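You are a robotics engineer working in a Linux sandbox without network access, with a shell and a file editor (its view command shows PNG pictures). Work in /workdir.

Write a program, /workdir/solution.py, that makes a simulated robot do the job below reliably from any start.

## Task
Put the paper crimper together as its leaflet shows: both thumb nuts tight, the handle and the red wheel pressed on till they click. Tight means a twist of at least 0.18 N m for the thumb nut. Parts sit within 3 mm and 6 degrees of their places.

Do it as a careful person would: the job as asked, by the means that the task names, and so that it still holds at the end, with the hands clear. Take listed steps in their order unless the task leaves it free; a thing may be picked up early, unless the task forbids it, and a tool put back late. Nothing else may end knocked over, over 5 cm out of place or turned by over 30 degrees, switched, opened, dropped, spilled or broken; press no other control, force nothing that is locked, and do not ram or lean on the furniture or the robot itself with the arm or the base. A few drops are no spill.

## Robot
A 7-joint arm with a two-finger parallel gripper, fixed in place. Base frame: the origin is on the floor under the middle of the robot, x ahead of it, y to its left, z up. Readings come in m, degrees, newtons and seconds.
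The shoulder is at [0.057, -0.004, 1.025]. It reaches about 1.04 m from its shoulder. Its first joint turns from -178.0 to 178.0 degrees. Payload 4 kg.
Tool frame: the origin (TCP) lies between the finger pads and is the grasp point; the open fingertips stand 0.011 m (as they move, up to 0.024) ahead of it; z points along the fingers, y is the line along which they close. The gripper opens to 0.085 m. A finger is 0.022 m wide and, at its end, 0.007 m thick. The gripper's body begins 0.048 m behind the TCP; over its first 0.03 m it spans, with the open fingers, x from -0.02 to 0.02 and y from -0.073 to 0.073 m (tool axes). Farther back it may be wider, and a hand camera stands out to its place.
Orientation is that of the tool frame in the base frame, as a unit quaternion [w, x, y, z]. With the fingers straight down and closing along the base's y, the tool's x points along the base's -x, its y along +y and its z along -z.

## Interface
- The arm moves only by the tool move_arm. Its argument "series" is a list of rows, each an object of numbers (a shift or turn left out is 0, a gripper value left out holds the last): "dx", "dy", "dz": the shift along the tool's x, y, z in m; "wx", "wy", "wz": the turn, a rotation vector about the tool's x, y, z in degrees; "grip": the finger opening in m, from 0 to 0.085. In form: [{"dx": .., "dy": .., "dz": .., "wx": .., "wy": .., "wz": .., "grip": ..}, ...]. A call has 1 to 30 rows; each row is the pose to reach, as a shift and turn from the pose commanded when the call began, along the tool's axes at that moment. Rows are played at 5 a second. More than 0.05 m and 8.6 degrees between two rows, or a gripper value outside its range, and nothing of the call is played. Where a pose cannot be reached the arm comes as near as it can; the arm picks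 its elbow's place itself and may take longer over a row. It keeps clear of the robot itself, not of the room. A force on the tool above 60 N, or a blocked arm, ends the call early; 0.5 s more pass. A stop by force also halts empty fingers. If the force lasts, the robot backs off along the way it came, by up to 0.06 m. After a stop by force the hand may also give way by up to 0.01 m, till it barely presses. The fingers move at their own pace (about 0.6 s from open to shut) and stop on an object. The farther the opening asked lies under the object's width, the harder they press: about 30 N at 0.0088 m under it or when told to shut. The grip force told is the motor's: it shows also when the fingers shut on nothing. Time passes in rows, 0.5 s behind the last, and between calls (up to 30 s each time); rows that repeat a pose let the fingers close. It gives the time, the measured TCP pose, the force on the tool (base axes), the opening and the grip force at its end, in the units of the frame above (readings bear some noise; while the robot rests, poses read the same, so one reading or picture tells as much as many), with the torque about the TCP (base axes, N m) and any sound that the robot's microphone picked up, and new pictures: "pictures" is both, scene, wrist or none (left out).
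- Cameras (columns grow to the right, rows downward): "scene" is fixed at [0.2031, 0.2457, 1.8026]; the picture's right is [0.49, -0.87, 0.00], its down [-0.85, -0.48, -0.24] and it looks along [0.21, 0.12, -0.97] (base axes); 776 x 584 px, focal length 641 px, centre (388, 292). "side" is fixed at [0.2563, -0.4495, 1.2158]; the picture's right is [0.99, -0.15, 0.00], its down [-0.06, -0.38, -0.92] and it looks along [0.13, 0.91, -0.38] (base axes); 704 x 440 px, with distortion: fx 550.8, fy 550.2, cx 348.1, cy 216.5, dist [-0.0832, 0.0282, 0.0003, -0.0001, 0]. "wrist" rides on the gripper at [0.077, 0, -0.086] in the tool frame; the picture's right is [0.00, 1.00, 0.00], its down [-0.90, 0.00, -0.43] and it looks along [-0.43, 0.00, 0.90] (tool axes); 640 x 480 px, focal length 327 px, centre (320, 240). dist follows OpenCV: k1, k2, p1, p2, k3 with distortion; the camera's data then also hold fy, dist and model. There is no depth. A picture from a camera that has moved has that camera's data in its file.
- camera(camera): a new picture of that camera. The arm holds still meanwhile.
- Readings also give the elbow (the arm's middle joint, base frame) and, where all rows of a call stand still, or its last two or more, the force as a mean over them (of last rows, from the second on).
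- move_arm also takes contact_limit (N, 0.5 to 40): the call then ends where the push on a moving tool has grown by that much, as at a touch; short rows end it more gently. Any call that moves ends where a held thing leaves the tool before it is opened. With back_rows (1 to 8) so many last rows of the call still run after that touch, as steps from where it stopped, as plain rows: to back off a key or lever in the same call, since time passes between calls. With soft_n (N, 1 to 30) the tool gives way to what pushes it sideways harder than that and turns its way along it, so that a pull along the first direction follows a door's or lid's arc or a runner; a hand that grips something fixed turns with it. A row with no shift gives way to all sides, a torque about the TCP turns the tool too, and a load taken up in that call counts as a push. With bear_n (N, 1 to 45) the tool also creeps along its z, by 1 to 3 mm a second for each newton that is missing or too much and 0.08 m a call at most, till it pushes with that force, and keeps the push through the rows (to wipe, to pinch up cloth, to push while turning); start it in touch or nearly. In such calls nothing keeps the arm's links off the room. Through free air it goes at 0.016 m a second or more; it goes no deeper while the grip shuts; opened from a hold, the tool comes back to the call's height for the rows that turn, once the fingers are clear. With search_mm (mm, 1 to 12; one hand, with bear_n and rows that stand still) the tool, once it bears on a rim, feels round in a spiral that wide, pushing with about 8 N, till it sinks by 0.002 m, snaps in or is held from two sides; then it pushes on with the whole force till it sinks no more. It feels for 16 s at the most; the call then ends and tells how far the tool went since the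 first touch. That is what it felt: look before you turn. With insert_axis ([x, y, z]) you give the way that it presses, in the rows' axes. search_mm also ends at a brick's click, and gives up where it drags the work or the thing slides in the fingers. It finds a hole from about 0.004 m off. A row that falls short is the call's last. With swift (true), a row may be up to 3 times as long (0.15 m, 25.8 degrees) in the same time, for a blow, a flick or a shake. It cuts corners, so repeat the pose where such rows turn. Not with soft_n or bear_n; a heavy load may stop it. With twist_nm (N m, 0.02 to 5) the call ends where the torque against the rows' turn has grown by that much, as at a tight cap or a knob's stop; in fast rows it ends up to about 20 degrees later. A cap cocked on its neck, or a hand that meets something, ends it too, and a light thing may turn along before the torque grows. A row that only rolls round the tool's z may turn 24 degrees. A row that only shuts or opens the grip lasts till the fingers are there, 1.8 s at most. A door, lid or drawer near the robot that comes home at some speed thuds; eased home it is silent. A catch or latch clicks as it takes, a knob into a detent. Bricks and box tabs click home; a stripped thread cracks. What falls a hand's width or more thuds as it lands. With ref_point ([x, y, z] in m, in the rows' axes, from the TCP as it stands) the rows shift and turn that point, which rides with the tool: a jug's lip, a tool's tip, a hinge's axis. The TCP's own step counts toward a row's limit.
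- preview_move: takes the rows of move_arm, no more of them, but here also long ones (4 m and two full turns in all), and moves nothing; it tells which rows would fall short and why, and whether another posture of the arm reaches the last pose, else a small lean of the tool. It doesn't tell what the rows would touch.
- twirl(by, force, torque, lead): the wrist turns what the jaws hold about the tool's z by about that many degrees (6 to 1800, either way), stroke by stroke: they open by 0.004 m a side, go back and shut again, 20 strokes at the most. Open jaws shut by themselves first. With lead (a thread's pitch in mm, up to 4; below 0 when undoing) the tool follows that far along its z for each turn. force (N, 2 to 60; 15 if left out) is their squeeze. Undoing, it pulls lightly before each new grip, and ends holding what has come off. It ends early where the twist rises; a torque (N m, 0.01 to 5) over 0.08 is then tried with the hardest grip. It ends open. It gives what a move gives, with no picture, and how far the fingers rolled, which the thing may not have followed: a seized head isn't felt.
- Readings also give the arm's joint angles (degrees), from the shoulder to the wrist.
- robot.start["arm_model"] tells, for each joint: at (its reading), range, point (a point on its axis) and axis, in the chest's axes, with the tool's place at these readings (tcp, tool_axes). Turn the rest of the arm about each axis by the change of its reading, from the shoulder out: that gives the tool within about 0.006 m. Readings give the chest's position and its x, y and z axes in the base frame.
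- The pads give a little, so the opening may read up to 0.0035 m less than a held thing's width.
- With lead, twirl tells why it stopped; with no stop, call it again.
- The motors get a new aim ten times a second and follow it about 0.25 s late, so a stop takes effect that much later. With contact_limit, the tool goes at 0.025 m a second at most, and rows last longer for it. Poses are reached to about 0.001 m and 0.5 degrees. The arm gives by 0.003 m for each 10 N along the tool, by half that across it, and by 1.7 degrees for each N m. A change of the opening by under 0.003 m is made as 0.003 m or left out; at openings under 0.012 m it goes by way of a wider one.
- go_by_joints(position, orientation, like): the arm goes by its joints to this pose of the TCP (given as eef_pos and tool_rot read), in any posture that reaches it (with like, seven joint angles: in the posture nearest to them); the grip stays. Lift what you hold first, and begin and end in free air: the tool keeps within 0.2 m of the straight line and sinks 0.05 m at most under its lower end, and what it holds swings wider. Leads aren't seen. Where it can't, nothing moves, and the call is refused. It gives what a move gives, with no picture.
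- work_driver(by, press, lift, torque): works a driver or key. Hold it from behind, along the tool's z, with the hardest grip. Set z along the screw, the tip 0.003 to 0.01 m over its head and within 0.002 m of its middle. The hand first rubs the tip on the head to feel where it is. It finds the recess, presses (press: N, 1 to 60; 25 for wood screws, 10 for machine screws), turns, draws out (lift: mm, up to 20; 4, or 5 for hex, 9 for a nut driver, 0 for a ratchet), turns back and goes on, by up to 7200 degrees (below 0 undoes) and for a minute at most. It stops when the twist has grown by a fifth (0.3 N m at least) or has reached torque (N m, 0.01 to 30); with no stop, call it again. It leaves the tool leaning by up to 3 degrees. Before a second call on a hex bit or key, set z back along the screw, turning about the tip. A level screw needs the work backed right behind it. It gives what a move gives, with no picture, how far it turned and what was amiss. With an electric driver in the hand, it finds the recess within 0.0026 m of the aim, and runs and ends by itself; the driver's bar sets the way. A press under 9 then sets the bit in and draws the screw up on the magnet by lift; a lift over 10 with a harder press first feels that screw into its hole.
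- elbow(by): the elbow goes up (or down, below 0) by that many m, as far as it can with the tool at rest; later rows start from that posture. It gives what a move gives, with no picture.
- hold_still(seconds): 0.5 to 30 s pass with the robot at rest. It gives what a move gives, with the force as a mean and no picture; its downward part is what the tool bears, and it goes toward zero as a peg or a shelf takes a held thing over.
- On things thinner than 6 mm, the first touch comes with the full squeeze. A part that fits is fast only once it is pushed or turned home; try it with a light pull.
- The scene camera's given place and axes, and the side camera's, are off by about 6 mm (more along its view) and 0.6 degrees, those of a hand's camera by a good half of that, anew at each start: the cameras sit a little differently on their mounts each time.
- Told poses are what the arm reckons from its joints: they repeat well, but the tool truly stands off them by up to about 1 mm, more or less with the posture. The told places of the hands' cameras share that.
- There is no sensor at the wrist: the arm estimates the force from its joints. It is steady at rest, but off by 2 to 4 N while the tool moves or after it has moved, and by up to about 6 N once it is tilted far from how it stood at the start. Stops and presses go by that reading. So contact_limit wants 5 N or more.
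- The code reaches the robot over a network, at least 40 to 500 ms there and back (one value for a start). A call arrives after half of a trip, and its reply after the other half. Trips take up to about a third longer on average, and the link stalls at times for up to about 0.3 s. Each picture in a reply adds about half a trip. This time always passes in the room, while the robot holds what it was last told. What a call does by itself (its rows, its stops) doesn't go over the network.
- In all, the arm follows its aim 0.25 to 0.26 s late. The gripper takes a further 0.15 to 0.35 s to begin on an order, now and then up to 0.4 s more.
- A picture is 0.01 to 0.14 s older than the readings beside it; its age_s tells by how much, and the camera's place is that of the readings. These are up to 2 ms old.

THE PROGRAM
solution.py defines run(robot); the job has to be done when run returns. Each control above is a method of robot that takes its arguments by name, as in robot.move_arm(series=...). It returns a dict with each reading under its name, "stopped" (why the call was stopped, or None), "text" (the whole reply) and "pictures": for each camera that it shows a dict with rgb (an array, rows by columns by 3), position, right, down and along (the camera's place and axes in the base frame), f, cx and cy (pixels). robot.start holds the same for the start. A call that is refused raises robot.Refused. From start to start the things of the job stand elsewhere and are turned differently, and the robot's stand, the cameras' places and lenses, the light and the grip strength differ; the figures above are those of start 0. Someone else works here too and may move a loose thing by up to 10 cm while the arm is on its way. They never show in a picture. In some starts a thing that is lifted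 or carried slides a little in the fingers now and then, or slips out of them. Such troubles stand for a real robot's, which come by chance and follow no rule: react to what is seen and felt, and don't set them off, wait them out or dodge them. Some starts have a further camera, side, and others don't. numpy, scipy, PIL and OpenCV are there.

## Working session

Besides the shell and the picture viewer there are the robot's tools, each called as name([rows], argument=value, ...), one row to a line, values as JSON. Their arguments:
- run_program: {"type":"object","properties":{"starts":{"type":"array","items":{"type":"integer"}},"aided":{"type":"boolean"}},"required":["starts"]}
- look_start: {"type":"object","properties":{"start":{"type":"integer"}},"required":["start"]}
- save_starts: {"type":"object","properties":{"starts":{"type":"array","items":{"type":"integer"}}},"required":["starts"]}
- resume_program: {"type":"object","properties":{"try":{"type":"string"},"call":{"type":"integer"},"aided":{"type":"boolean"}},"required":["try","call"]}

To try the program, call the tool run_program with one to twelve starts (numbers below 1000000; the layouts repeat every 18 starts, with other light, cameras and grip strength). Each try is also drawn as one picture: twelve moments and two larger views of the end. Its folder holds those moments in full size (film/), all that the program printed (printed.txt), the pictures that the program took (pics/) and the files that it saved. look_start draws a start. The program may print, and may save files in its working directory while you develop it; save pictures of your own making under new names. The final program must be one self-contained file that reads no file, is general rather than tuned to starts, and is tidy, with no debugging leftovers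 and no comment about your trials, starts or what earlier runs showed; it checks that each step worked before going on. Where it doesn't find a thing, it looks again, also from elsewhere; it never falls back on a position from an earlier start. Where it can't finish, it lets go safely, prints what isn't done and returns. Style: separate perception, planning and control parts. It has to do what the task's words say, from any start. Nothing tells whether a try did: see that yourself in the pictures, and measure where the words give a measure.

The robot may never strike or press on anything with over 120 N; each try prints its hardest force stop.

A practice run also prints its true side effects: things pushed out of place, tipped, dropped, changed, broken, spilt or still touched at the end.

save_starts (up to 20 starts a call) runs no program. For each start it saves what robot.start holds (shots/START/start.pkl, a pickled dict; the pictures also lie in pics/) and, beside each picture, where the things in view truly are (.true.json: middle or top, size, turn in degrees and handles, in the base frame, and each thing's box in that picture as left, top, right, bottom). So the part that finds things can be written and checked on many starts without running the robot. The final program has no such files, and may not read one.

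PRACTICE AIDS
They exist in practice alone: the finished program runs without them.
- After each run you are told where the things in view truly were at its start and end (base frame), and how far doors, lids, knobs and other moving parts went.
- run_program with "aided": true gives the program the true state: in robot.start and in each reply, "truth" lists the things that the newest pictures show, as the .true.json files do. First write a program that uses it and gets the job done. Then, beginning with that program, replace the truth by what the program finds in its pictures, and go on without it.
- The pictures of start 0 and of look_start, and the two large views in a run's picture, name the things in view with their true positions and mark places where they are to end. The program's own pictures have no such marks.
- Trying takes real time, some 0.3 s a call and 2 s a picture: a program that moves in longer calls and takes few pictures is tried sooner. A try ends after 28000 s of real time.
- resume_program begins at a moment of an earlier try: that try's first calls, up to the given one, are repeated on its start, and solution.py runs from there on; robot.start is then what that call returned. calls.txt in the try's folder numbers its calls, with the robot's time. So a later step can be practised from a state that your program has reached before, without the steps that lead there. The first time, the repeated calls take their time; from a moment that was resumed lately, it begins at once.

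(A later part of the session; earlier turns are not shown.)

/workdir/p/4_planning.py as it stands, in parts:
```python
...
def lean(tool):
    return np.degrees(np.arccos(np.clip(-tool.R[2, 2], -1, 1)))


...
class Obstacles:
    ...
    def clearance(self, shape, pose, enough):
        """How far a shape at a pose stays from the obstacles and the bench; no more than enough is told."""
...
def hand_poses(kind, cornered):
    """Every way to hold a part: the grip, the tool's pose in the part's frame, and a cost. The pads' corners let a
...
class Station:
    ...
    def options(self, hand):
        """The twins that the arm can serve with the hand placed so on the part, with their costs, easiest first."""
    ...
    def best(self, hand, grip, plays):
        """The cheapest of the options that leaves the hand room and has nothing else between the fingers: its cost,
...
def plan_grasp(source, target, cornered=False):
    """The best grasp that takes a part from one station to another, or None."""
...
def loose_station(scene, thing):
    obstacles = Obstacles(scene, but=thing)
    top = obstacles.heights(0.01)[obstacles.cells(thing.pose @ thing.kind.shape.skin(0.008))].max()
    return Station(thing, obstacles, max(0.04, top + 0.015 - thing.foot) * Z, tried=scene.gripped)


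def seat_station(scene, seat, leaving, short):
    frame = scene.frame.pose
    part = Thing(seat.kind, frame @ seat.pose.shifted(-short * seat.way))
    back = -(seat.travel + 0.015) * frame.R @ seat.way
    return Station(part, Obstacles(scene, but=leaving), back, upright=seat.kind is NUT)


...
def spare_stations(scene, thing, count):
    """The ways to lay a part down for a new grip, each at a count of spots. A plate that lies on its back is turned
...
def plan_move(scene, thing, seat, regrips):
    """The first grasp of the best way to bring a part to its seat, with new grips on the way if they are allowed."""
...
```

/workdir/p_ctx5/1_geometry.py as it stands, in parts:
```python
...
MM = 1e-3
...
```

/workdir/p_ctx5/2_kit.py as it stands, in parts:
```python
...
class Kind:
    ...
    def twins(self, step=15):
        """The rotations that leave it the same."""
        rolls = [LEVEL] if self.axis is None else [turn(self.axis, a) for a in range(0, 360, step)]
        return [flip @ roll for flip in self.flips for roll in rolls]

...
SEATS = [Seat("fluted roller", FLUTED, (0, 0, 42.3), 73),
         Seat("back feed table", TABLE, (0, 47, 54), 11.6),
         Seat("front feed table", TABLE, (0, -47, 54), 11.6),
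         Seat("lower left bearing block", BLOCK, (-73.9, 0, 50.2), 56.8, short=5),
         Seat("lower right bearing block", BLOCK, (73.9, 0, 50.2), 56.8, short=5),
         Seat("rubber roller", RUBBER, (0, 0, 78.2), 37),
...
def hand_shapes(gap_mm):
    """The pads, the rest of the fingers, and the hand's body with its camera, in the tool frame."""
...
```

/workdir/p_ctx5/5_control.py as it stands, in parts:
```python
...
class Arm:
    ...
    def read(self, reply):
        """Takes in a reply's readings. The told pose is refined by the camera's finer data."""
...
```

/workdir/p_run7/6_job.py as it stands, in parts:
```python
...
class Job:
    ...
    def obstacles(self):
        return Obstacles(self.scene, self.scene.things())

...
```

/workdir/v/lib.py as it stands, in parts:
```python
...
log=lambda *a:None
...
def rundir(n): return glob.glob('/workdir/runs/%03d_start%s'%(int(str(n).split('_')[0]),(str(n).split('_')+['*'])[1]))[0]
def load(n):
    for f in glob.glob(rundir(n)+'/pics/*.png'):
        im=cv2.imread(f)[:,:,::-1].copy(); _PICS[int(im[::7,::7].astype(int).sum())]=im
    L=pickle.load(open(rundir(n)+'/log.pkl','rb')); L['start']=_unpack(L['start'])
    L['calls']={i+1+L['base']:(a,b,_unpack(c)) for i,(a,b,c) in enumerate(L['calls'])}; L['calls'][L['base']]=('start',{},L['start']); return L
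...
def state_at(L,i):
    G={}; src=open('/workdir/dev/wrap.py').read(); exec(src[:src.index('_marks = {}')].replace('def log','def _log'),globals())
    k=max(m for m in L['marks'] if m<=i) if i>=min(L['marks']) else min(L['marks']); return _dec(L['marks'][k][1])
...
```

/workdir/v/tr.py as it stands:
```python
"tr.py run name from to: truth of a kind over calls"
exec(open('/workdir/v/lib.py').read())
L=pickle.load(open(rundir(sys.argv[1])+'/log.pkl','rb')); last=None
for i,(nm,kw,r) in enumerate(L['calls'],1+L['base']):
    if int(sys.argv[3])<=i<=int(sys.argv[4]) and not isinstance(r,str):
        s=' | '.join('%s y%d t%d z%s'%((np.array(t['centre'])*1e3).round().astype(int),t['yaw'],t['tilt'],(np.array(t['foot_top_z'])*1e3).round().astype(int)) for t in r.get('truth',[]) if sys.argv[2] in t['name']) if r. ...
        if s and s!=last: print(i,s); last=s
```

run_program(starts=[300,301,302,303,304,305], aided=true)

```text
start 300: the program ran to its end; ended at 1177 s after 153 calls; force stops 0; side effects: none; picture: runs/019_start300/film.png
truly, at the start (base frame, m): fluted roller middle [0.311, 0.648, 0.762], turned -166.0 degrees; rubber roller middle [0.355, 0.703, 0.762], turned -159.0 degrees; bridge plate middle [0.275, 0.525, 0.76], turned -61.0 degrees; feed table middle [0.731, 0.333, 0.753], turned -44.0 degrees; bearing block middle [0.476, 0.302, 0.75], turned 172.0 degrees; bearing block middle [0.558, 0.212, 0.754], turned -44.0 degrees; feed table middle [0.677, 0.276, 0.753], turned -44.0 degrees; bearing block middle [0.637, 0.215, 0.754], turned -44.0 degrees; bearing block middle [0.598, 0.174, 0.754], turned -44.0 degrees; thumb nut middle [0.656, 0.119, 0.752], turned -114.0 degrees; thumb nut middle [0.732, 0.071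, 0.752], turned -33.0 degrees; carrying handle middle [0.767, 0.175, 0.751], turned -43.0 degrees; turning wheel middle [0.719, 0.148, 0.757], turned 19.0 degrees
truly, at the end (base frame, m): fluted roller middle [0.523, 0.452, 0.782], turned 45.0 degrees; rubber roller middle [0.355, 0.703, 0.762], turned -178.0 degrees; bridge plate middle [0.275, 0.525, 0.76], turned -61.0 degrees; feed table middle [0.266, 0.69, 0.767], turned 90.0 degrees; bearing block middle [0.476, 0.302, 0.75], turned 172.0 degrees; bearing block middle [0.558, 0.212, 0.754], turned -44.0 degrees; feed table middle [0.55, 0.493, 0.803], turned -45.0 degrees; bearing block middle [0.637, 0.215, 0.754], turned -44.0 degrees; bearing block middle [0.598, 0.174, 0.754], turned -44.0 degrees; thumb nut middle [0.656, 0.119, 0.752], turned -114.0 degrees; thumb nut middle [0.732, 0.071, 0.752], turned -33.0 degrees; carrying handle middle [0.767, 0.175, 0.751], turned -43.0 degrees; turning wheel middle [0.719, 0.148, 0.757], turned 19.0 degrees; crimper frame middle [0.516, 0.46, 0.804], turned -45.0 degrees; crimper leaflet middle [0.687, 0.654, 0.873], turned -48.0 degrees; roller tray middle [0.292, 0.631, 0.751], turned -47.0 degrees
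front feed table: it can't be gripped
front feed table: it can't be gripped
front feed table: it can't be gripped
front feed table: it can't be gripped
front feed table: it can't be gripped
front feed table: it can't be gripped
front feed table: it can't be gripped
front feed table: it can't be gripped
seated 2

start 301: the program ran to its end; ended at 1295 s after 263 calls; force stops 0; side effects: none; picture: runs/019_start301/film.png
truly, at the start (base frame, m): fluted roller middle [0.175, 0.644, 0.762], turned -125.0 degrees; rubber roller middle [0.22, 0.699, 0.762], turned -119.0 degrees; bridge plate middle [0.105, 0.58, 0.76], turned -48.0 degrees; feed table middle [0.573, 0.322, 0.753], turned 132.0 degrees; bearing block middle [0.406, 0.293, 0.75], turned 177.0 degrees; bearing block middle [0.358, 0.268, 0.75], turned -76.0 degrees; feed table middle [0.524, 0.25, 0.753], turned -41.0 degrees; bearing block middle [0.507, 0.165, 0.754], turned -54.0 degrees; bearing block middle [0.45, 0.144, 0.754], turned -41.0 degrees; thumb nut middle [0.532, 0.088, 0.752], turned 15.0 degrees; thumb nut middle [0.565, 0.031, 0.752], turned 159.0 degrees; carrying handle middle [0.58, 0.134, 0.762], turned -41.0 degrees; turning wheel middle [0.617, 0.187, 0.757], turned 60.0 degrees; fittings tray middle [0.554, 0.196, 0.746], turned -41.0 degrees; folded cream t-shirt middle [0.891, 0.106, 0.771], turned -44.0 degrees; folded cream t-shirt middle [0.895, 0.116, 0.75], turned -46.0 degrees
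truly, at the end (base frame, m): fluted roller middle [0.381, 0.453, 0.782], turned -135.0 degrees; rubber roller middle [0.374, 0.461, 0.818], turned -135.0 degrees; bridge plate middle [0.375, 0.459, 0.856], turned -45.0 degrees; feed table middle [0.342, 0.427, 0.803], turned 135.0 degrees; bearing block middle [0.427, 0.408, 0.836], turned -45.0 degrees; bearing block middle [0.427, 0.407, 0.8], turned -45.0 degrees; feed table middle [0.408, 0.493, 0.803], turned -45.0 degrees; bearing block middle [0.322, 0.512, 0.8], turned -45.0 degrees; bearing block middle [0.322, 0.512, 0.836], turned -45.0 degrees; thumb nut middle [0.44, 0.42, 0.863], turned -77.0 degrees; thumb nut middle [0.31, 0.499, 0.863], turned 71.0 degrees; carrying handle middle [0.375, 0.459, 0.873], turned -45.0 degrees; turning wheel middle [0.444, 0.39, 0.782], turned -135.0 degrees; crimper frame middle [0.375, 0.46, 0.804], turned -45.0 degrees; crimper leaflet middle [0.5, 0.68, 0.873], turned -50.0 degrees; roller tray middle [0.156, 0.628, 0.751], turned -48.0 degrees
right thumb nut: the thumb nut left the fingers
seated 13

start 302: the program ran to its end; ended at 1326 s after 213 calls; force stops 0; side effects: none; picture: runs/019_start302/film.png
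truly, at the start (base frame, m): fluted roller middle [0.171, 0.695, 0.762], turned -116.0 degrees; rubber roller middle [0.212, 0.753, 0.762], turned -110.0 degrees; bridge plate middle [0.106, 0.653, 0.76], turned -35.0 degrees; feed table middle [0.588, 0.402, 0.753], turned -45.0 degrees; bearing block middle [0.454, 0.351, 0.754], turned -7.0 degrees; bearing block middle [0.366, 0.358, 0.75], turned 11.0 degrees; feed table middle [0.533, 0.346, 0.753], turned -45.0 degrees; bearing block middle [0.491, 0.286, 0.754], turned -45.0 degrees; bearing block middle [0.451, 0.246, 0.754], turned -45.0 degrees; thumb nut middle [0.583, 0.153, 0.752], turned 157.0 degrees; thumb nut middle [0.548, 0.119, 0.752], turned -35.0 degrees; carrying handle middle [0.612, 0.219, 0.751], turned 89.0 degrees; turning wheel middle [0.654, 0.279, 0.757], turned -45.0 degrees; fittings tray middle [0.559, 0.29, 0.746], turned -45.0 degrees
truly, at the end (base frame, m): fluted roller middle [0.382, 0.523, 0.782], turned 45.0 degrees; rubber roller middle [0.376, 0.529, 0.818], turned -135.0 degrees; bridge plate middle [0.375, 0.53, 0.856], turned -45.0 degrees; feed table middle [0.342, 0.497, 0.803], turned -45.0 degrees; bearing block middle [0.428, 0.478, 0.836], turned 135.0 degrees; bearing block middle [0.322, 0.583, 0.8], turned -45.0 degrees; feed table middle [0.408, 0.564, 0.803], turned -45.0 degrees; bearing block middle [0.427, 0.478, 0.8], turned -45.0 degrees; bearing block middle [0.323, 0.583, 0.836], turned -45.0 degrees; thumb nut middle [0.31, 0.57, 0.863], turned 166.0 degrees; thumb nut middle [0.548, 0.119, 0.752], turned -35.0 degrees; carrying handle middle [0.612, 0.219, 0.751], turned 89.0 degrees; turning wheel middle [0.654, 0.279, 0.757], turned -45.0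 degrees; crimper frame middle [0.375, 0.53, 0.804], turned -45.0 degrees; crimper leaflet middle [0.472, 0.741, 0.873], turned -46.0 degrees; roller tray middle [0.153, 0.677, 0.751], turned -44.0 degrees
front feed table: the feed table left the fingers
right thumb nut: it can't be gripped
right thumb nut: it can't be gripped
right thumb nut: it can't be gripped
right thumb nut: it can't be gripped
right thumb nut: it can't be gripped
right thumb nut: it can't be gripped
right thumb nut: it can't be gripped
right thumb nut: it can't be gripped
seated 10

start 303: the program ran to its end; ended at 1004 s after 203 calls; force stops 0; side effects: none; picture: runs/019_start303/film.png
truly, at the start (base frame, m): fluted roller middle [0.103, 0.655, 0.762], turned -133.0 degrees; rubber roller middle [0.144, 0.712, 0.762], turned -126.0 degrees; bridge plate middle [0.052, 0.577, 0.76], turned 119.0 degrees; feed table middle [0.534, 0.317, 0.753], turned -45.0 degrees; bearing block middle [0.384, 0.253, 0.754], turned 1.0 degrees; bearing block middle [0.357, 0.314, 0.75], turned 28.0 degrees; feed table middle [0.479, 0.262, 0.753], turned -45.0 degrees; bearing block middle [0.437, 0.201, 0.754], turned -45.0 degrees; bearing block middle [0.397, 0.161, 0.754], turned -45.0 degrees; thumb nut middle [0.448, 0.12, 0.752], turned -45.0 degrees; thumb nut middle [0.495, 0.073, 0.752], turned -45.0 degrees; carrying handle middle [0.526, 0.141, 0.762], turned -45.0 degrees; turning wheel middle [0.562, 0.177, 0.757], turned 25.0 degrees; fittings tray middle [0.504, 0.205, 0.746], turned -45.0 degrees
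truly, at the end (base frame, m): fluted roller middle [0.31, 0.453, 0.782], turned -135.0 degrees; rubber roller middle [0.304, 0.46, 0.818], turned -135.0 degrees; bridge plate middle [0.305, 0.46, 0.856], turned 135.0 degrees; feed table middle [0.271, 0.427, 0.803], turned 135.0 degrees; bearing block middle [0.357, 0.407, 0.836], turned -45.0 degrees; bearing block middle [0.252, 0.512, 0.8], turned 135.0 degrees; feed table middle [0.337, 0.493, 0.803], turned -45.0 degrees; bearing block middle [0.356, 0.407, 0.8], turned -44.0 degrees; bearing block middle [0.252, 0.512, 0.836], turned -45.0 degrees; thumb nut middle [0.239, 0.499, 0.863], turned -20.0 degrees; thumb nut middle [0.369, 0.42, 0.863], turned -39.0 degrees; carrying handle middle [0.305, 0.46, 0.873], turned -45.0 degrees; turning wheel middle [0.373, 0.39, 0.782], turned -135.0 degrees; crimper frame middle [0.304, 0.46, 0.804], turned -45.0 degrees; crimper leaflet middle [0.444, 0.681, 0.873], turned -40.0 degrees; roller tray middle [0.085, 0.637, 0.751], turned -44.0 degrees
seated 13

start 304: the program ran to its end; ended at 1254 s after 151 calls; force stops 0; side effects: none; picture: runs/019_start304/film.png
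truly, at the start (base frame, m): fluted roller middle [0.081, 0.639, 0.762], turned -130.0 degrees; rubber roller middle [0.131, 0.689, 0.762], turned -124.0 degrees; bridge plate middle [0.006, 0.581, 0.76], turned -53.0 degrees; feed table middle [0.52, 0.317, 0.753], turned -41.0 degrees; bearing block middle [0.252, 0.342, 0.75], turned -143.0 degrees; bearing block middle [0.275, 0.304, 0.75], turned 117.0 degrees; feed table middle [0.468, 0.258, 0.753], turned -41.0 degrees; bearing block middle [0.48, 0.134, 0.754], turned -125.0 degrees; bearing block middle [0.411, 0.152, 0.754], turned 65.0 degrees; thumb nut middle [0.442, 0.087, 0.752], turned 117.0 degrees; thumb nut middle [0.524, 0.053, 0.752], turned -174.0 degrees; carrying handle middle [0.522, 0.141, 0.762], turned -41.0 degrees; turning wheel middle [0.573, 0.199, 0.757], turned -68.0 degrees; fittings tray middle [0.497, 0.203, 0.746], turned -41.0 degrees; crimper frame middle [0.304, 0.46, 0.804], turned -45.0 degrees; crimper leaflet middle [0.46, 0.62, 0.873], turned -46.0 degrees
truly, at the end (base frame, m): fluted roller middle [0.312, 0.452, 0.782], turned -135.0 degrees; rubber roller middle [0.131, 0.689, 0.762], turned -127.0 degrees; bridge plate middle [0.006, 0.581, 0.76], turned -53.0 degrees; feed table middle [0.337, 0.493, 0.803], turned 135.0 degrees; bearing block middle [0.252, 0.342, 0.75], turned -143.0 degrees; bearing block middle [0.275, 0.304, 0.75], turned 117.0 degrees; feed table middle [0.4, 0.185, 0.767], turned 180.0 degrees; bearing block middle [0.48, 0.134, 0.754], turned -125.0 degrees; bearing block middle [0.411, 0.152, 0.754], turned 65.0 degrees; thumb nut middle [0.442, 0.087, 0.752], turned 117.0 degrees; thumb nut middle [0.524, 0.053, 0.752], turned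 -174.0 degrees; carrying handle middle [0.522, 0.141, 0.762], turned -41.0 degrees; turning wheel middle [0.573, 0.199, 0.757], turned -68.0 degrees; crimper frame middle [0.304, 0.46, 0.804], turned -45.0 degrees; crimper leaflet middle [0.46, 0.62, 0.873], turned -46.0 degrees; roller tray middle [0.061, 0.624, 0.751], turned -53.0 degrees
front feed table: it isn't where it was
front feed table: it can't be gripped
front feed table: it can't be gripped
front feed table: it can't be gripped
front feed table: it can't be gripped
front feed table: it can't be gripped
front feed table: it can't be gripped
front feed table: it can't be gripped
seated 2

start 305: the program ran to its end; ended at 1433 s after 194 calls; force stops 0; side effects: none; picture: runs/019_start305/film.png
truly, at the start (base frame, m): fluted roller middle [0.185, 0.538, 0.762], turned -105.0 degrees; rubber roller middle [0.22, 0.599, 0.762], turned -97.0 degrees; bridge plate middle [0.1, 0.445, 0.76], turned 166.0 degrees; feed table middle [0.626, 0.214, 0.753], turned -48.0 degrees; bearing block middle [0.503, 0.118, 0.754], turned -60.0 degrees; bearing block middle [0.383, 0.181, 0.75], turned -23.0 degrees; feed table middle [0.568, 0.162, 0.753], turned -48.0 degrees; bearing block middle [0.65, 0.124, 0.754], turned -39.0 degrees; bearing block middle [0.637, -0.009, 0.754], turned -128.0 degrees; thumb nut middle [0.519, 0.037, 0.752], turned 31.0 degrees; thumb nut middle [0.574, -0.027, 0.752], turned -48.0 degrees; carrying handle middle [0.614, 0.048, 0.751], turned 66.0 degrees; turning wheel middle [0.685, 0.089, 0.757], turned -48.0 degrees; crimper frame middle [0.41, 0.354, 0.804], turned -45.0 degrees; fittings tray middle [0.591, 0.104, 0.746], turned -48.0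 degrees; crimper leaflet middle [0.53, 0.578, 0.873], turned -41.0 degrees
truly, at the end (base frame, m): fluted roller middle [0.418, 0.346, 0.782], turned -135.0 degrees; rubber roller middle [0.22, 0.599, 0.762], turned -84.0 degrees; bridge plate middle [0.1, 0.445, 0.76], turned 166.0 degrees; feed table middle [0.239, 0.31, 0.763], turned 45.0 degrees; bearing block middle [0.503, 0.118, 0.754], turned -60.0 degrees; bearing block middle [0.383, 0.181, 0.75], turned -23.0 degrees; feed table middle [0.443, 0.386, 0.803], turned -45.0 degrees; bearing block middle [0.65, 0.124, 0.754], turned -39.0 degrees; bearing block middle [0.637, -0.009, 0.754], turned -128.0 degrees; thumb nut middle [0.519, 0.037, 0.752], turned 31.0 degrees; thumb nut middle [0.574, -0.027, 0.752], turned -48.0 degrees; carrying handle middle [0.614, 0.048, 0.751], turned 66.0 degrees; turning wheel middle [0.685, 0.089, 0.757], turned -48.0 degrees; crimper frame middle [0.41, 0.354, 0.804], turned -45.0 degrees; crimper leaflet middle [0.53, 0.578, 0.873], turned -41.0 degrees; roller tray middle [0.169, 0.518, 0.751], turned -38.0 degrees
back feed table: it isn't where it was
front feed table: it can't be gripped
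front feed table: it can't be gripped
front feed table: it can't be gripped
front feed table: it can't be gripped
front feed table: it can't be gripped
front feed table: it can't be gripped
front feed table: it can't be gripped
front feed table: it can't be gripped
seated 2
```

```bash
cd /workdir; cat v/lg.sh; for s in 300 301 302 303 304 305; do echo "## $s"; grep -E "FLIP|SETBACK|TROUBLE|grasp .* False" runs/019_start$s/log.txt | cut -c1-150 | awk '!/can.t be gripped/ || !n++'; done; tail -1 runs/019_start30?/log.txt | grep cpu
```

```text
#!/bin/bash
# lg.sh run from to
d=$(ls -d /workdir/runs/$(printf %03d ${1%_*})_start${1#*_}); f=$d/log.txt; [ -f $f ] || f=$d/printed.txt
awk -v a=$2 -v b=$3 '{ if (match($0,/^\[[0-9]+\]/)) n=substr($0,2,RLENGTH-2)+0; if (n>=a && n<=b) print }' $f | grep -v -E "${4:- travel |  seen }" | sed 's/  */ /g; s/stopped in row/row/; s/; the commanded.*//; s/the force on the tool changed by as much as was asked/touch/' | cut -c1-170
## 300
[9] grasp 1.9015 True False lean 15.0229 15.0 0.035
[19] grasp 7.4586 False False lean 30.0436 60.0 0.014
[28] FLIPPED back feed table [356.37 701.65 761.98] [ 0. -0.  1.]
[76] grasp 1.6669 True False lean 0.2398 0.0 0.014
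[85] SETBACK it can't be gripped [519.61 531.12 865.37]
## 301
[6] grasp 1.6397 True False lean 0.015 15.0 0.035
[15] grasp 7.461 False False lean 29.9984 60.0 0.014
[18] FLIPTROUBLE back feed table the fingers met something
[26] grasp 0.534 True False lean 0.0341 0.0 0.014
[35] grasp 1.066 True False lean 0.0307 0.0706 0.014
[44] grasp 9.6563 False False lean 30.0468 60.0 0.0196
[52] FLIPPED lower left bearing block [450.02 144.32 753.98] [-0. -0.  1.]
[62] grasp 1.3817 True False lean 0.0156 0.0 0.0196
[72] grasp 1.3939 True False lean 0.0691 0.1382 0.0196
[81] grasp 1.3029 True False lean 15.0008 0.092 0.035
[90] grasp 0.5525 True False lean 0.0062 0.0563 0.0196
[99] grasp 10.9808 False False lean 59.9748 30.0 0.0196
[107] grasp 0.5265 True False lean 0.3076 0.1066 0.0196
[117] grasp 0.1401 True False lean 0.0058 0.0055 0.054
[126] grasp 6.6923 False False lean 29.9977 60.0 0.0263
[134] FLIPPED left thumb nut [565.03  31.37 751.99] [-0. -0.  1.]
[134] NOFLIP left thumb nut
[144] grasp 5.4596 False False lean 14.9408 15.0 0.0263
[152] grasp 0.1002 True False lean 0.1526 0.0 0.0263
[169] grasp 9.1714 False False lean 59.9612 30.0 0.0263
[176] SETBACK the thumb nut left the fingers [275.66 440.3  907.39]
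[184] grasp 1.5697 True False lean 0.1219 0.0 0.0263
[203] grasp 0.0509 True False lean 0.0753 0.0657 0.07
[219] grasp 5.1226 False False lean 59.9768 30.0 0.047
[227] FLIPPED red wheel [555.44 139.89 767.46] [-0.    1.   -0.01]
[227] grasp 8.171 False False lean 32.9488 60.0 0.047
[233] FLIPTROUBLE red wheel the turning wheel left the fingers
[241] grasp 11.6099 False False lean 60.0679 30.0 0.047
[249] grasp 1.9297 True False lean 14.9376 21.0906 0.047
## 302
[6] grasp 2.1898 True False lean 15.003 15.0 0.035
[15] NOFLIP back feed table
[15] grasp 0.5486 True False lean 0.0006 0.1822 0.014
[25] grasp 1.5361 True False lean 14.9821 14.9618 0.014
[31] SETBACK the feed table left the fingers [529.77 390.94 918.22]
[39] grasp 0.5017 True False lean 4.1044 0.0 0.014
[48] grasp 1.4249 True False lean 0.0188 0.012 0.0196
[57] grasp 1.3663 True False lean 0.0554 0.1279 0.0196
[66] grasp 2.3558 True False lean 15.0013 0.082 0.035
[75] NOFLIP upper left bearing block
[75] grasp 0.5376 True False lean 0.0406 0.0329 0.0196
[84] grasp 1.9547 True False lean 0.0097 0.0862 0.0196
[94] grasp 0.1501 True False lean 0.0066 0.0623 0.054
[103] grasp 7.1353 False False lean 30.0135 60.0 0.0263
[111] FLIPPED left thumb nut [548.01 119.03 751.99] [-0. -0.  1.]
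[111] NOFLIP left thumb nut
[121] grasp 12.5708 False False lean 0.1591 0.0 0.0263
[129] grasp 10.2251 False False lean 60.0829 30.0 0.0263
[138] grasp 0.4814 True False lean 0.3438 0.0 0.0263
[155] SETBACK it can't be gripped [309.52 570.69 922.28]
## 303
[8] grasp 1.6318 True False lean 0.0008 15.0 0.035
[17] NOFLIP back feed table
[17] grasp 0.5308 True False lean 0.0196 0.1004 0.014
[26] grasp 2.1623 True False lean 0.0127 0.039 0.014
[35] grasp 1.4923 True False lean 0.0376 0.0154 0.0196
[44] grasp 1.3678 True False lean 0.0175 0.0794 0.0196
[53] grasp 1.5679 True False lean 14.9998 0.0636 0.035
[62] NOFLIP upper left bearing block
[62] grasp 0.8541 True False lean 0.027 0.072 0.0196
[72] grasp 1.4113 True False lean 0.0285 0.0844 0.0196
[82] grasp 0.1122 True False lean 0.0266 0.0351 0.054
[91] grasp 6.5752 False False lean 30.0027 60.0 0.0263
[99] FLIPPED left thumb nut [526.59 141.86 761.87] [ 0. -0.  1.]
[99] NOFLIP left thumb nut
[107] grasp 0.0076 True False lean 0.0085 0.0 0.0263
[124] grasp 9.1632 False False lean 60.0167 30.0 0.0263
[134] grasp 0.0079 True False lean 0.1995 0.0445 0.0263
[153] grasp 0.05 True False lean 0.0287 0.0564 0.07
[169] grasp 5.4396 False False lean 60.0521 30.0 0.047
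[177] FLIPPED red wheel [521.3  163.98 767.77] [-0.  1.  0.]
[189] grasp 2.534 True False lean 31.1577 30.0 0.047
## 304
[6] grasp 1.6209 True False lean 0.0219 15.0 0.035
[16] grasp 7.8607 False False lean 30.0003 60.0 0.014
[24] FLIPPED back feed table [252.57 342.68 749.99] [ 0. -0.  1.]
[73] grasp 2.0174 True False lean 0.0775 0.0 0.014
[82] grasp 14.7586 False False lean 0.0535 0.0 0.014
[83] grasp 14.7504 False False lean 0.013 0.0 0.014
[84] grasp 14.7621 False False lean 0.0167 0.0 0.014
[85] SETBACK it isn't where it was [717.87  65.45 859.27]
[101] SETBACK it can't be gripped [801.62  42.15 858.78]
## 305
[7] grasp 1.6628 True False lean 0.0167 15.0 0.035
[17] grasp 8.2187 False False lean 29.9948 60.0 0.014
[26] FLIPPED back feed table [ 99.84 446.41 760.35] [-0. -0.  1.]
[56] grasp 0.6313 True False lean 5.5915 0.0 0.014
[57] SETBACK it isn't where it was [540.99 205.99 870.92]
[91] grasp 0.5273 True False lean 0.0094 0.0 0.014
[100] SETBACK it can't be gripped [412.82 427.66 865.26]tail: option used in invalid context -- 1
```

```bash
cd /workdir && v/lg.sh 19_302 103 175 ' travel ' | grep -v -E "seen (fit|roll|carr|turn)" | head -70; cat v/lib.py | head -60
```

```text
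[103] seated 0.8943 True [-0.26 0.27 0.23]
[103] grasp 7.1353 False False lean 30.0135 60.0 0.0263
[104] hover thumb nut [582.38 155.52 751.83] 0.7995 0.0012 0.0464 0
[106] down [-0. -0.07 -0.11] [ 0.17 -0.18 -0.53] 0.7801
[106] both [ 0.18 -0.83 -0.86]
[107] closed 0.0269 39.3 [ 0.8 -0.3 -0.8]
[111] FLIPPED left thumb nut [548.01 119.03 751.99] [-0. -0. 1.]
[111] NOFLIP left thumb nut
[117] frame [374.03 531.51 740.03] -44.7771 mount [ 0.81 2.16 0.37 -2.47 -2.27 6.59] 0.7853
[117] seen thumb nut [547.84 119.43 751.99] 16 [-0. -0. 1.] 0.86
[117] seen thumb nut [502.17 285.11 751.99] -13 [-0. 0. 1.] 0.48
[117] inspect [547.84 119.43 751.99] 16.1579
[119] flat [547.58 119.99 750.71] 12.1056 [-0. 0. 1.] 0.7831
[119] askew [548.63 122.71 754.87] -22.2712 [-0.27 0.96 0.11] 0.4717
[119] inspect [502.17 285.11 751.99] -12.7726
[121] flat [498.8 289.01 755.82] 45.3478 [-0. 1. -0.] 0.7295
[121] askew [498.78 289.01 755.76] 45.5079 [-0.41 0.91 -0.01] 0.7232
[121] ===== left thumb nut 443.3 [22.2, 41.5, -11.5, 90.3, 9.8, 49.1, 55.3]
[121] grasp 12.5708 False False lean 0.1591 0.0 0.0263
[122] hover thumb nut [499.07 289.02 756.47] 0.7689 0.0007 0.4326 0
[124] down [ 0.08 -0.3 -0.89] [-0.14 -0.26 -0.12] 0.7616
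[124] both [-0.39 -0.13 -0.45]
[125] closed 0.0262 38.3 [-1.1 0.4 -1.2]
[126] ===== left thumb nut held 487.3 [47.6, 45.1, 25.4, 88.3, -22.8, 51.8, -59.4]
[129] grasp 10.2251 False False lean 60.0829 30.0 0.0263
[130] hover thumb nut [501.44 293.17 756.54] 0.835 0.0022 0.3101 0
[132] down [-0.05 0.83 -0.35] [-0.2 0.32 -0.15] 0.7439
[132] both [ 0.22 -0.18 1.14]
[134] closed 0.0269 38.7 [-4.1 -0.7 -1.9]
[135] ===== left thumb nut held 539.6 [-6.4, 78.2, -39.0, 53.5, -11.6, 87.8, 123.1]
[138] grasp 0.4814 True False lean 0.3438 0.0 0.0263
[139] hover thumb nut [528.77 234.24 752. ] 0.8745 0.0016 0.3538 0
[141] down [0.48 0.25 0. ] [ 0.29 0.11 -0.22] 0.6885
[141] both [-0.25 0.39 -1.01]
[142] closed 0.0262 39.4 [ 0. -1. -1.5]
[143] ===== left thumb nut held 563.0 [36.4, 43.8, 16.9, 88.8, -15.2, 49.4, -44.0]
[144] load thumb nut [-0.91 0.04 0.98] slide [-0.42 -0.06 0.2 ] [ 0.2 -0.95 -0. ] q [0.7 0.91 0.9 ]
[144] align [374.78 530.9 739.87] -44.5636 0.6948 [ -1.39 0.01 -16.19] 0.4242 [ 0.1 0.7 -0.3]
[145] load thumb nut [-0.91 0.04 0.98] slide [-0.31 -0.08 0.09] [ 0.19 -0.72 -0. ] q [0.7 0.91 0.9 ]
[145] align [374.28 531.66 739.57] -44.7423 0.5687 [-0.63 0.69 -0.8 ] 0.2766 [-0.6 0.7 -0.3]
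[146] enter -0.7012 [-0.7 -1.6 2.5]
[146] entered 0.3814 [ 0.25 0.02 -0. ]
[147] twirl [309.33 570.72 886.84] 0.0392 600.0 [-2. 0.4 -1.1]
[149] twirl [309.13 571.32 883.24] 0.0392 600.0 [-0.3 -0.6 -0.1]
[151] twirl [309.53 571.22 883.64] 0.0392 600.0 [-1.6 0.9 -2.6]
[153] STOP twirl the twist at the wrist rose to the torque asked for
[153] twirl [309.33 571.12 883.04] 0.0392 379.0 [-0.3 -0.4 -2.4]
[154] tight -0.5194 0.7523
[155] seated 0.7902 True [-0.07 -0.28 -0.42]
[155] ===== right thumb nut 769.5 [59.8, 52.5, -17.7, 48.7, 13.9, 83.2, 18.1]
[155] SETBACK it can't be gripped [309.52 570.69 922.28]
[155] ===== right thumb nut setback 769.5 [59.8, 52.5, -17.7, 48.7, 13.9, 83.2, 18.1]
[161] frame [373.24 530.92 740.05] -45.0081 mount [ 0.68 2.16 0.56 -2.51 -2.18 6.6 ] 0.7198
[161] seen thumb nut [548.12 119.37 751.99] 16 [-0. -0. 1.] 0.87
[161] inspect [548.12 119.37 751.99] 16.0303
[163] flat [547.32 119.75 750.79] 13.6489 [-0. 0. 1.] 0.7939
[163] askew [546.87 119.93 750.37] 11.305 [-0.08 0.03 1. ] 0.8275
[163] ===== right thumb nut 844.0 [-1.1, 40.1, -18.2, 95.0, 16.1, 47.3, 49.6]
[163] SETBACK it can't be gripped [540.32 88.91 827.29]
[163] ===== right thumb nut setback 844.0 [-1.1, 40.1, -18.2, 95.0, 16.1, 47.3, 49.6]
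[169] frame [373.38 530.88 740. ] -44.9371 mount [ 0.62 2.15 0.62 -2.52 -2.17 6.59] 0.7179
[169] seen thumb nut [548.01 119.33 751.99] 11 [-0. -0. 1.] 0.85
[169] inspect [548.01 119.33 751.99] 11.4581
[171] flat [547.36 119.99 750.85] 0.8758 [-0. 0. 1.] 0.7972
[171] askew [547. 120.05 750.14] -11.7969 [-0.05 0.01 1. ] 0.8108
[171] ===== right thumb nut 918.6 [-2.2, 40.5, -20.3, 95.0, 18.4, 47.8, 47.4]
[171] SETBACK it can't be gripped [539.3 89.36 826.86]
[171] ===== right thumb nut setback 918.6 [-2.2, 40.5, -20.3, 95.0, 18.4, 47.8, 47.4]
import glob,pickle,json,time,os,sys
exec(''.join(open(f).read() for f in sorted(glob.glob('/workdir/p/[1-9]*.py'))))
log=lambda *a:None
np.set_printoptions(precision=2,suppress=True,linewidth=200)
def overlay(view,things,sc=1.5,others=(),crop=None,rot=False):
    im=cv2.resize(np.clip(view.image,0,255).astype(np.uint8)[:,:,::-1],None,fx=sc,fy=sc,interpolation=cv2.INTER_CUBIC); U=[]
    for t in things:
        o=Outline(t.kind.shape,t.pose,view,[x for x in others if x is not t])
        if not len(o): continue
        d,w=o.match(view,2); U.append(o.pixels)
        for u,a,b in zip(o.pixels,d,w): cv2.circle(im,tuple(np.round(((u+.5)*sc-.5)*8).astype(int)),7,(0,255,0) if abs(a)<1 and b>.2 else (255,0,255),-1,cv2.LINE_AA,3)
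        if not crop: cv2.putText(im,'%s %.2f'%(t.kind.name[:4],t.quality),tuple((o.pixels.max(0)*sc).astype(int)),0,.5,(0,255,255),1)
    if crop:
        c=(U[0].min(0)+U[0].max(0))/2*sc if U else np.array(im.shape[1::-1])/2; W,H=crop
        x=int(np.clip(c[0]-W/2,0,im.shape[1]-W));y=int(np.clip(c[1]-H/2,0,im.shape[0]-H)); im=im[y:y+H,x:x+W]
    return im[::-1,::-1].copy() if rot else im
def sheet(ims,out='/workdir/v/a.png',W=1960):
    h=max(i.shape[0] for i in ims); w=max(i.shape[1] for i in ims)
    ims=[cv2.copyMakeBorder(i,0,h-i.shape[0],0,w-i.shape[1],0) for i in ims]
    c=max(1,min(len(ims),W//w))
    while len(ims)%c: ims.append(np.zeros_like(ims[0]))
    cv2.imwrite(out,np.vstack([np.hstack(ims[i:i+c]) for i in range(0,len(ims),c)]))
def truth(d):
    seen={}
    for c in ['scene','side','wrist']:
        for t in json.load(open(f'/workdir/shots/{d}/pics/000_{c}.true.json'))['things']: seen[(t['name'],tuple(t['centre']))]=t
    return list(seen.values())
_PICS={}
def _unpack(o):
    if isinstance(o,dict): return {k:_PICS.get(v) if k=='rgb' else _unpack(v) for k,v in o.items()}
    return o
def rundir(n): return glob.glob('/workdir/runs/%03d_start%s'%(int(str(n).split('_')[0]),(str(n).split('_')+['*'])[1]))[0]
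def load(n):
    for f in glob.glob(rundir(n)+'/pics/*.png'):
        im=cv2.imread(f)[:,:,::-1].copy(); _PICS[int(im[::7,::7].astype(int).sum())]=im
    L=pickle.load(open(rundir(n)+'/log.pkl','rb')); L['start']=_unpack(L['start'])
    L['calls']={i+1+L['base']:(a,b,_unpack(c)) for i,(a,b,c) in enumerate(L['calls'])}; L['calls'][L['base']]=('start',{},L['start']); return L
def gap_at(L,i):
    while 'opening' not in L['calls'][i][2]: i-=1
    return L['calls'][i][2]['opening']
def view_at(L,i,mount=CAMERA_MOUNT): return View(L['calls'][i][2]['pictures']['wrist'],mount,gap_at(L,i))
class Replay:
    replay=True
    class Refused(Exception): pass
    def __init__(s,L): s.L=L; s.start=L['start']; s.i=L['base']
    def __getattr__(s,name):
        def call(**kw):
            s.i+=1; n,k,o=s.L['calls'][s.i]
            assert n==name,(s.i,n,name)
            if isinstance(o,str): raise s.Refused(o)
            return o
        return call
def replay(n,upto=10**9,src=None,quiet=True):
    "runs the try's own program on its recorded replies; returns its namespace and the fits made"
    L=load(n); G={'__name__':'sol'}; exec(src or open(rundir(n)+'/solution.py').read(),G); fits=[]; f0=G['fit']; R=Replay(L)
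    def fit_(shape,start,views,*a,**k):
        if R.i>upto: raise SystemExit
        p=f0(shape,start,views,*a,**k)
        fr=sys._getframe(1); fits.append((R.i,fr.f_code.co_name,[q for q in [G['FRAME']]+G['TRAYS']+G['PARTS'] if q.shape is shape][0].name,p.p,p.R)); return p
    G['fit']=fit_
```

```bash
cd /workdir && sed -n '60,200p' v/lib.py | grep -A14 "def state_at"; cat > v/t34.py <<'EOF'
exec(open('/workdir/v/lib.py').read())
import collections
L=pickle.load(open(rundir(sys.argv[1])+'/log.pkl','rb'))
print({k:v[0] for k,v in L['marks'].items() if abs(k-int(sys.argv[2]))<15})
EOF
python3 v/t34.py 19_302 160;  v/lg.sh 19_302 0 163 ' travel ' | grep -E "seen (fit|thumb)"
```

```text
def state_at(L,i):
    G={}; src=open('/workdir/dev/wrap.py').read(); exec(src[:src.index('_marks = {}')].replace('def log','def _log'),globals())
    k=max(m for m in L['marks'] if m<=i) if i>=min(L['marks']) else min(L['marks']); return _dec(L['marks'][k][1])
def view_in(L,i):
    d,a=state_at(L,i); return View(L['calls'][i][2]['pictures']['wrist'],a['mount'],gap_at(L,i)) if 'shift' not in a else _shifted(View(L['calls'][i][2]['pictures']['wrist'],a['mount'],gap_at(L,i)),a['shift'])
def _shifted(v,s):
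    v.camera=v.camera.shifted(s); v.tool=v.tool.shifted(s); v.hand=[(h,v.tool) for h,_ in v.hand]; return v
def truth_in(L,i,name): return [t for t in L['calls'][i][2].get('truth',[]) if t['name']==name]
{155: 'right thumb nut setback', 163: 'right thumb nut setback', 171: 'right thumb nut setback'}
[6] seen fittings tray [557.28 291.34 746.88] -45 [ 0. -0. 1.] 0.51
[6] seen thumb nut [582.45 154.81 751.98] -8 [-0. -0. 1.] 0.97
[6] seen thumb nut [547.91 119.58 751.99] 13 [-0. -0. 1.] 0.9
[37] seen fittings tray [557.66 291.86 746.47] -45 [ 0. -0. 1.] 0.55
[37] seen thumb nut [582.49 154.38 751.99] -9 [ 0. -0. 1.] 0.94
[37] seen thumb nut [548.01 119.03 751.99] 17 [-0. -0. 1.] 0.87
[117] seen fittings tray [557.55 291.65 747.24] -45 [ 0. -0. 1.] 0.53
[117] seen thumb nut [547.84 119.43 751.99] 16 [-0. -0. 1.] 0.86
[117] seen thumb nut [502.17 285.11 751.99] -13 [-0. 0. 1.] 0.48
[161] seen fittings tray [557.74 291.41 747.24] -45 [ 0. -0. 1.] 0.54
[161] seen thumb nut [548.12 119.37 751.99] 16 [-0. -0. 1.] 0.87
```

```bash
cd /workdir && cat > v/t34.py <<'EOF'
exec(open('/workdir/v/lib.py').read())
import collections
L=load(sys.argv[1]); d,a=state_at(L,int(sys.argv[2])); sc=d['scene']; seat=SEATS[len(sc.seated)]
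print(seat.name,[(t.kind.name,(t.centre*1e3).round(1),round(t.pose.yaw)) for t in sc.trays+sc.loose])
print([(g.p*1e3).round() for g in sc.gripped])
EOF
python3 v/t34.py 19_302 143; python3 v/tr.py 19_302 "fittings tray" 0 160 | head -5; python3 v/tr.py 19_302 "thumb nut" 158 163 | head
```

```text
left thumb nut [('roller tray', array([151.8, 677.2, 752.8]), -44), ('fittings tray', array([557.6, 291.7, 747.2]), -45), ('carrying handle', array([611.5, 220.5, 751. ]), 89), ('turning wheel', array([653.1, 280.7, 756.9]), 12), ('thumb nut', array([547.6, 120. , 750.7]), 12)]
[array([164., 701., 772.]), array([572., 316., 779.]), array([614., 359., 778.]), array([568., 365., 776.]), array([365., 360., 773.]), array([491., 288., 777.]), array([207., 751., 778.]), array([451., 247., 777.]), array([453., 351., 779.]), array([105., 654., 769.]), array([581., 167., 775.]), array([501., 287., 774.]), array([518., 277., 769.]), array([529., 234., 772.])]
1 [559 290 746] y-45 t0 z[740 752]
158 [310 570 863] y166 t0 z[855 871] | [548 119 752] y-35 t0 z[744 760]
```

```bash
cd /workdir && cat > v/t34.py <<'EOF'
exec(open('/workdir/v/lib.py').read())
import collections
L=load(sys.argv[1]); d,a=state_at(L,int(sys.argv[2])); sc=d['scene']; sc.seated=SEATS[:int(sys.argv[3])]; seat=SEATS[len(sc.seated)]
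print(seat.name,[(t.kind.name,(t.centre*1e3).round(1),round(t.pose.yaw)) for t in sc.trays+sc.loose])
for th in [t for t in sc.loose if t.kind is seat.kind]:
    src=loose_station(sc,th); print(th.centre,th.pose.R[2],src.back)
    res=collections.defaultdict(lambda:[0,0,0,np.full(3,-99.)])
    for grip,hand,cost in hand_poses(th.kind,True):
        for c,tw in src.options(hand):
            tool=tw@hand; k=(round(grip.width*1e3),round(lean(tool)/5)*5*(1 if tool.R[2,0]>0 else -1)); res[k][0]+=1
            room=np.array([src.obstacles.clearance(s,tool,.02)*1e3 for s in hand_shapes(round(grip.width*1e3+10))])
            if (room-(1.2,2.5,6)).min()>(res[k][3]-(1.2,2.5,6)).min(): res[k][3]=room
            res[k][1]+=bool((room>=(1.2,2.5,6)).all())
        if src.options(hand): res[k][2]+=src.best(hand,grip,(9*MM,5*MM))[0]<np.inf
    for k in sorted(res): print(k,*res[k][:3],res[k][3].round(1))
    t0=time.time(); g=plan_move(sc,th,seat,True); print(g and (g.cost,g.direct),time.time()-t0)
    goal=seat_station(sc,seat,th,seat.short); stops=spare_stations(sc,th,1)
    f=lambda g:'%4.1f'%g.cost if g else '  - '
    for s in stops[:12]:
        p=s.twins[0]
        print((p.p*1e3).round(),p.R[2].round(),'%4d'%p.yaw,'from',f(plan_grasp(src,s,True)),'goal',f(plan_grasp(s,goal,True)))
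EOF
OMP_NUM_THREADS=1 python3 v/t34.py 19_302 143 10; grep -n "^LYING" -B12 -A3 p/3_perception.py
```

```text
right thumb nut [('roller tray', array([151.8, 677.2, 752.8]), -44), ('fittings tray', array([557.6, 291.7, 747.2]), -45), ('carrying handle', array([611.5, 220.5, 751. ]), 89), ('turning wheel', array([653.1, 280.7, 756.9]), 12), ('thumb nut', array([547.6, 120. , 750.7]), 12)]
[0.55 0.12 0.75] [-0.  0.  1.] [0.   0.   0.04]
(26, -60) 220 0 0 [ -0.6   7.6 -40.4]
(26, -45) 280 0 0 [-1.6  3.4 -2.2]
(26, -30) 420 0 0 [-0.2  1.9 20. ]
(26, -15) 460 0 0 [-0.2  4.7 20. ]
(26, 0) 440 0 0 [-0.1  7.4 20. ]
(26, 15) 420 0 0 [-0.2  4.7 20. ]
(26, 30) 360 0 0 [-0.2  1.9 20. ]
(26, 45) 260 0 0 [-0.2  6.2 20. ]
(26, 60) 160 0 0 [-0.2  3.9 20. ]
None 50.0453999042511
[529. 235. 744.] [0. 0. 1.]    0 from   -  goal  0.1
[529. 235. 760.] [ 0.  0. -1.]    0 from   -  goal   - 
[501. 300. 757.] [0. 1. 0.]    0 from   -  goal   - 
[495. 297. 757.] [0. 1. 0.]   45 from   -  goal   - 
[479. 277. 757.] [0. 1. 0.]   89 from   -  goal   - 
[481. 272. 757.] [0. 1. 0.]  135 from   -  goal   - 
[487. 269. 757.] [0. 1. 0.]  180 from   -  goal   - 
[507. 286. 757.] [0. 1. 0.] -135 from   -  goal   - 
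[509. 263. 757.] [0. 1. 0.]  -90 from   -  goal   - 
[493. 283. 757.] [0. 1. 0.]  -45 from   -  goal   - 
281-        score = (within / np.maximum(share, 0.7) - outside / np.maximum(band_share, 0.5))
282-        best_yaw[score > best] = yaw
283-        best = np.maximum(best, score)
284-    best[np.linalg.norm(points[..., :2] - middle[:2], axis=2) > radius] = 0
285-    places = []
286-    while len(places) < count and best.max() > 0.17:
287-        at = np.unravel_index(best.argmax(), best.shape)
288-        places.append((points[at], float(best_yaw[at]), float(best[at])))
289-        best[np.linalg.norm(points - points[at], axis=2) < min(0.7 * kind.shape.radius, 0.035)] = 0
290-    return places
291-
292-
293:LYING = stiffness((20, 20, 0.4), (0.15, 0.15, 20))
294-
295-
296-def merit(thing, view, others):
```

```bash
cd /workdir && v/lg.sh 19_300 19 95 ' travel |load|align|enter' | grep -v -E "seen (carr|turn|bear|thumb|rubber)" | head -70; sed -n '293,345p' p/3_perception.py
```

```text
[19] seated 0.8683 True [-0.04 -0.17 1.29]
[19] grasp 7.4586 False False lean 30.0436 60.0 0.014
[21] hover feed table [731.84 330.84 754.05] 0.9237 0.0012 0.2321 0
[23] down [-0.13 1.15 -0.35] [-0.16 0.26 -0.06] 0.9464
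[23] both [-0.03 0.13 -0.05]
[24] closed 0.0141 35.7 [2. 1.1 2.3]
[28] FLIPPED back feed table [356.37 701.65 761.98] [ 0. -0. 1.]
[34] frame [517.06 457.96 740.12] -45.1593 mount [ 1.19 -0.42 9.91 3.41 -4.76 6.79] 0.8765
[34] seen roller tray [293.57 630.97 751.62] -48 [0. 0. 1.] 0.54
[34] seen fittings tray [705.72 217.87 746.88] -44 [-0. 0. 1.] 0.6
[34] seen feed table [679.37 272.08 753.17] 136 [-0. 0. 1.] 0.96
[34] seen bridge plate [276.45 524.4 760.37] 119 [0. 0. 1.] 0.89
[36] guide 0.0 [-0.44 -0.32 -0.07]
[38] inspect [158.17 709.14 750. ] 42.0
[40] flat [0. 0. 8.9] 0.0 [0. 0. 1.] 0.0
[40] askew [153.62 708.09 761.97] 44.945 [-0.01 0.14 0.99] 0.4031
[40] inspect [177.56 722.73 759. ] 42.0
[42] flat [0. 0. 8.9] 0.0 [0. 0. 1.] 0.0
[42] askew [157.64 710.52 768.08] 43.764 [0.15 0.19 0.97] 0.4476
[42] inspect [209.83 759.26 753. ] 48.0
[44] flat [0. 0. 8.9] 0.0 [0. 0. 1.] 0.0
[44] askew [0. 0. 8.9] 0.0 [0. 0. 1.] 0.0
[46] inspect [518.02 456.3 789. ] 138.0
[48] flat [0. 0. 8.9] 0.0 [0. 0. 1.] 0.0
[48] askew [519.3 457.06 786.19] 131.6735 [ 0.14 0.99 -0.02] 0.7393
[48] inspect [527.67 455.26 747. ] 138.0
[50] flat [0. 0. 8.9] 0.0 [0. 0. 1.] 0.0
[50] askew [0. 0. 8.9] 0.0 [0. 0. 1.] 0.0
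[50] inspect [505.01 474.25 765. ] 132.0
[52] flat [0. 0. 8.9] 0.0 [0. 0. 1.] 0.0
[52] askew [511.88 458.91 780.87] 127.3866 [ 0.32 0.93 -0.2 ] 0.7193
[54] inspect [686.1 272.11 768. ] 144.0
[56] flat [0. 0. 8.9] 0.0 [0. 0. 1.] 0.0
[56] askew [677.85 274.3 753.46] 136.1856 [-0.01 -0. 1. ] 0.9755
[56] inspect [655.18 299.6 771. ] 144.0
[58] flat [0. 0. 8.9] 0.0 [0. 0. 1.] 0.0
[58] askew [668.11 283.53 753.78] 136.0169 [-0.01 -0. 1. ] 0.674
[58] inspect [493.53 470.14 753. ] 132.0
[60] flat [477.11 498.49 762.98] -44.4104 [-0. 1. 0.] 0.3008
[60] askew [494.59 481.16 775.18] 128.5889 [-0.26 -0.96 0.04] 0.556
[62] inspect [543.18 428.62 747. ] 144.0
[64] flat [524.98 410.65 762.94] -72.6938 [ 0. 1. -0.] 0.2563
[64] askew [534.05 429.38 771.98] 143.247 [-0. -0.01 -1. ] 0.1198
[66] inspect [701.93 248.15 771. ] 132.0
[68] flat [0. 0. 8.9] 0.0 [0. 0. 1.] 0.0
[68] askew [688.2 264.22 753.49] 136.1233 [0. 0. 1.] 0.618
[68] inspect [482.92 224.21 750. ] 54.0
[70] flat [0. 0. 8.9] 0.0 [0. 0. 1.] 0.0
[70] askew [485.7 233.72 764.59] 44.2289 [-0.02 -0.05 -1. ] 0.2262
[72] inspect [959.57 115.46 756. ] 54.0
[74] flat [982.95 156.95 762.92] 64.2539 [-0. -1. -0.] 0.4594
[74] askew [957.54 106.8 778.1 ] 64.627 [0.02 1. 0.02] 0.482
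[74] inspect [945.08 124.38 792. ] 48.0
[76] flat [986.03 155.43 762.92] -117.6994 [ 0. -1. 0.] 0.4956
[76] askew [944.24 122.48 793.63] 48.707 [-0.13 0.99 0.07] 0.5615
[76] inspect [985.24 166.54 789. ] 42.0
[76] flat [998.98 156.08 748.81] 48.3486 [ 0. -0. 1.] 0.5344
[76] askew [983.94 160.87 794.84] 45.4306 [-0.07 -0.12 0.99] 0.5953
[76] ===== back feed table 481.1 [3.0, 64.9, -35.0, 41.2, 50.5, 55.8, -39.9]
[76] grasp 1.6669 True False lean 0.2398 0.0 0.014
[77] hover feed table [677.97 274.78 753.45] 0.9584 0.0031 0.1673 0
[79] down [ 0.13 -0.26 0.82] [ 0.47 -0.42 0.58] 0.9946
[79] both [ 0.5 -0.21 0.76]
[80] closed 0.0141 35.9 [-0.6 0.2 1.8]
[81] ===== back feed table held 512.8 [14.0, 67.8, -46.7, 46.3, 43.4, 78.7, -0.1]
[85] seated 0.9646 True [ 0.1 -0.56 0.29]
[85] ===== front feed table 523.1 [41.9, 71.6, -45.9, 23.3, 42.7, 91.5, -13.3]
[85] SETBACK it can't be gripped [519.61 531.12 865.37]
[85] ===== front feed table setback 523.1 [41.9, 71.6, -45.9, 23.3, 42.7, 91.5, -13.3]
[91] frame [517.3 457.73 740.15] -45.2805 mount [ 1.17 -0.42 9.94 3.34 -4.75 6.77] 0.8407
LYING = stiffness((20, 20, 0.4), (0.15, 0.15, 20))


def merit(thing, view, others):
    """A thing's quality together with how well its colour stands out along its outline."""
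    return thing.quality + best_shift(thing.kind, thing.pose, view, np.zeros((1, 3)), others)[0]


def settle(kind, rest, place, yaw, floor, view, others):
    """Searches and fits a resting thing near a place. Gives its merit and the thing, or None."""
    pixel = view.pixel_size(place)
    yaws, reach = kind.yaws(rest, 10), max(7 * MM, 5 * pixel, 0.12 * kind.shape.radius)
    if kind.long:
        turns = (0, 90, 180, 270) if kind.shape.radius > 0.12 else (0, 180)
        yaws = [yaw + k + t for k in (-4, -2, 0, 2, 4) for t in turns if t <= yaws[-1]]
    shifts = grid(X * max(reach, 0.024 * kind.long), Y * reach, max(1.3 * pixel, 0.8 * MM))
    tried = [best_shift(kind, kind.resting(rest, y, place, floor), view, shifts @ turn(Z, y).T, others) for y in yaws]
    tried.sort(key=lambda t: -t[0])
    rivals = [tried[0]] + [t for t in tried if t[1].distance(tried[0][1])[1] > 45][:1]
    fitted = []
    for score, start in rivals:
        if score > 0.25:
            pose = right_way_round(kind, fit(kind.shape, start, [view], LYING, others, (4, 3, 2)), [view], others)
            thing = Thing(kind, pose, rate(kind, pose, view, others))
            fitted.append((merit(thing, view, others), thing))
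    return max(fitted, key=lambda f: f[0], default=(0, None))


def find(kind, view, middle, radius, floors, others=(), count=1, rests=(0,), least=0.45):
    """The things of a kind that a view shows round a place, lying in one of its rests (by number), best first.
    floors(place) gives the heights that a thing may lie on there."""
    found = []
    for index in rests:
        for place, yaw, _ in likely_places(kind, index, view, middle, radius, floors(middle)[0], count + 2):
            for floor in floors(place):
                score, thing = settle(kind, kind.rests[index], place, yaw, floor, view, others)
                if thing and thing.quality > least:
                    found.append((score - 0.1 * (index >= kind.usual), thing))
    kept = []
    for _, thing in sorted(found, key=lambda f: -f[0]):
        if not any(overlap(thing, other) for other in kept):
            kept.append(thing)
    return kept[:count]


def on_bench(_):
    return [BENCH]


def patches(kind, views, middle, radius):
    """Patches of a kind's colour and size that two views show at any height: places and yaws, best first."""
    cell, found = max(1.5 * MM, kind.shape.radius / 35), []
    for view, floor in itertools.product(views, (BENCH, BENCH + 0.06)):
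```

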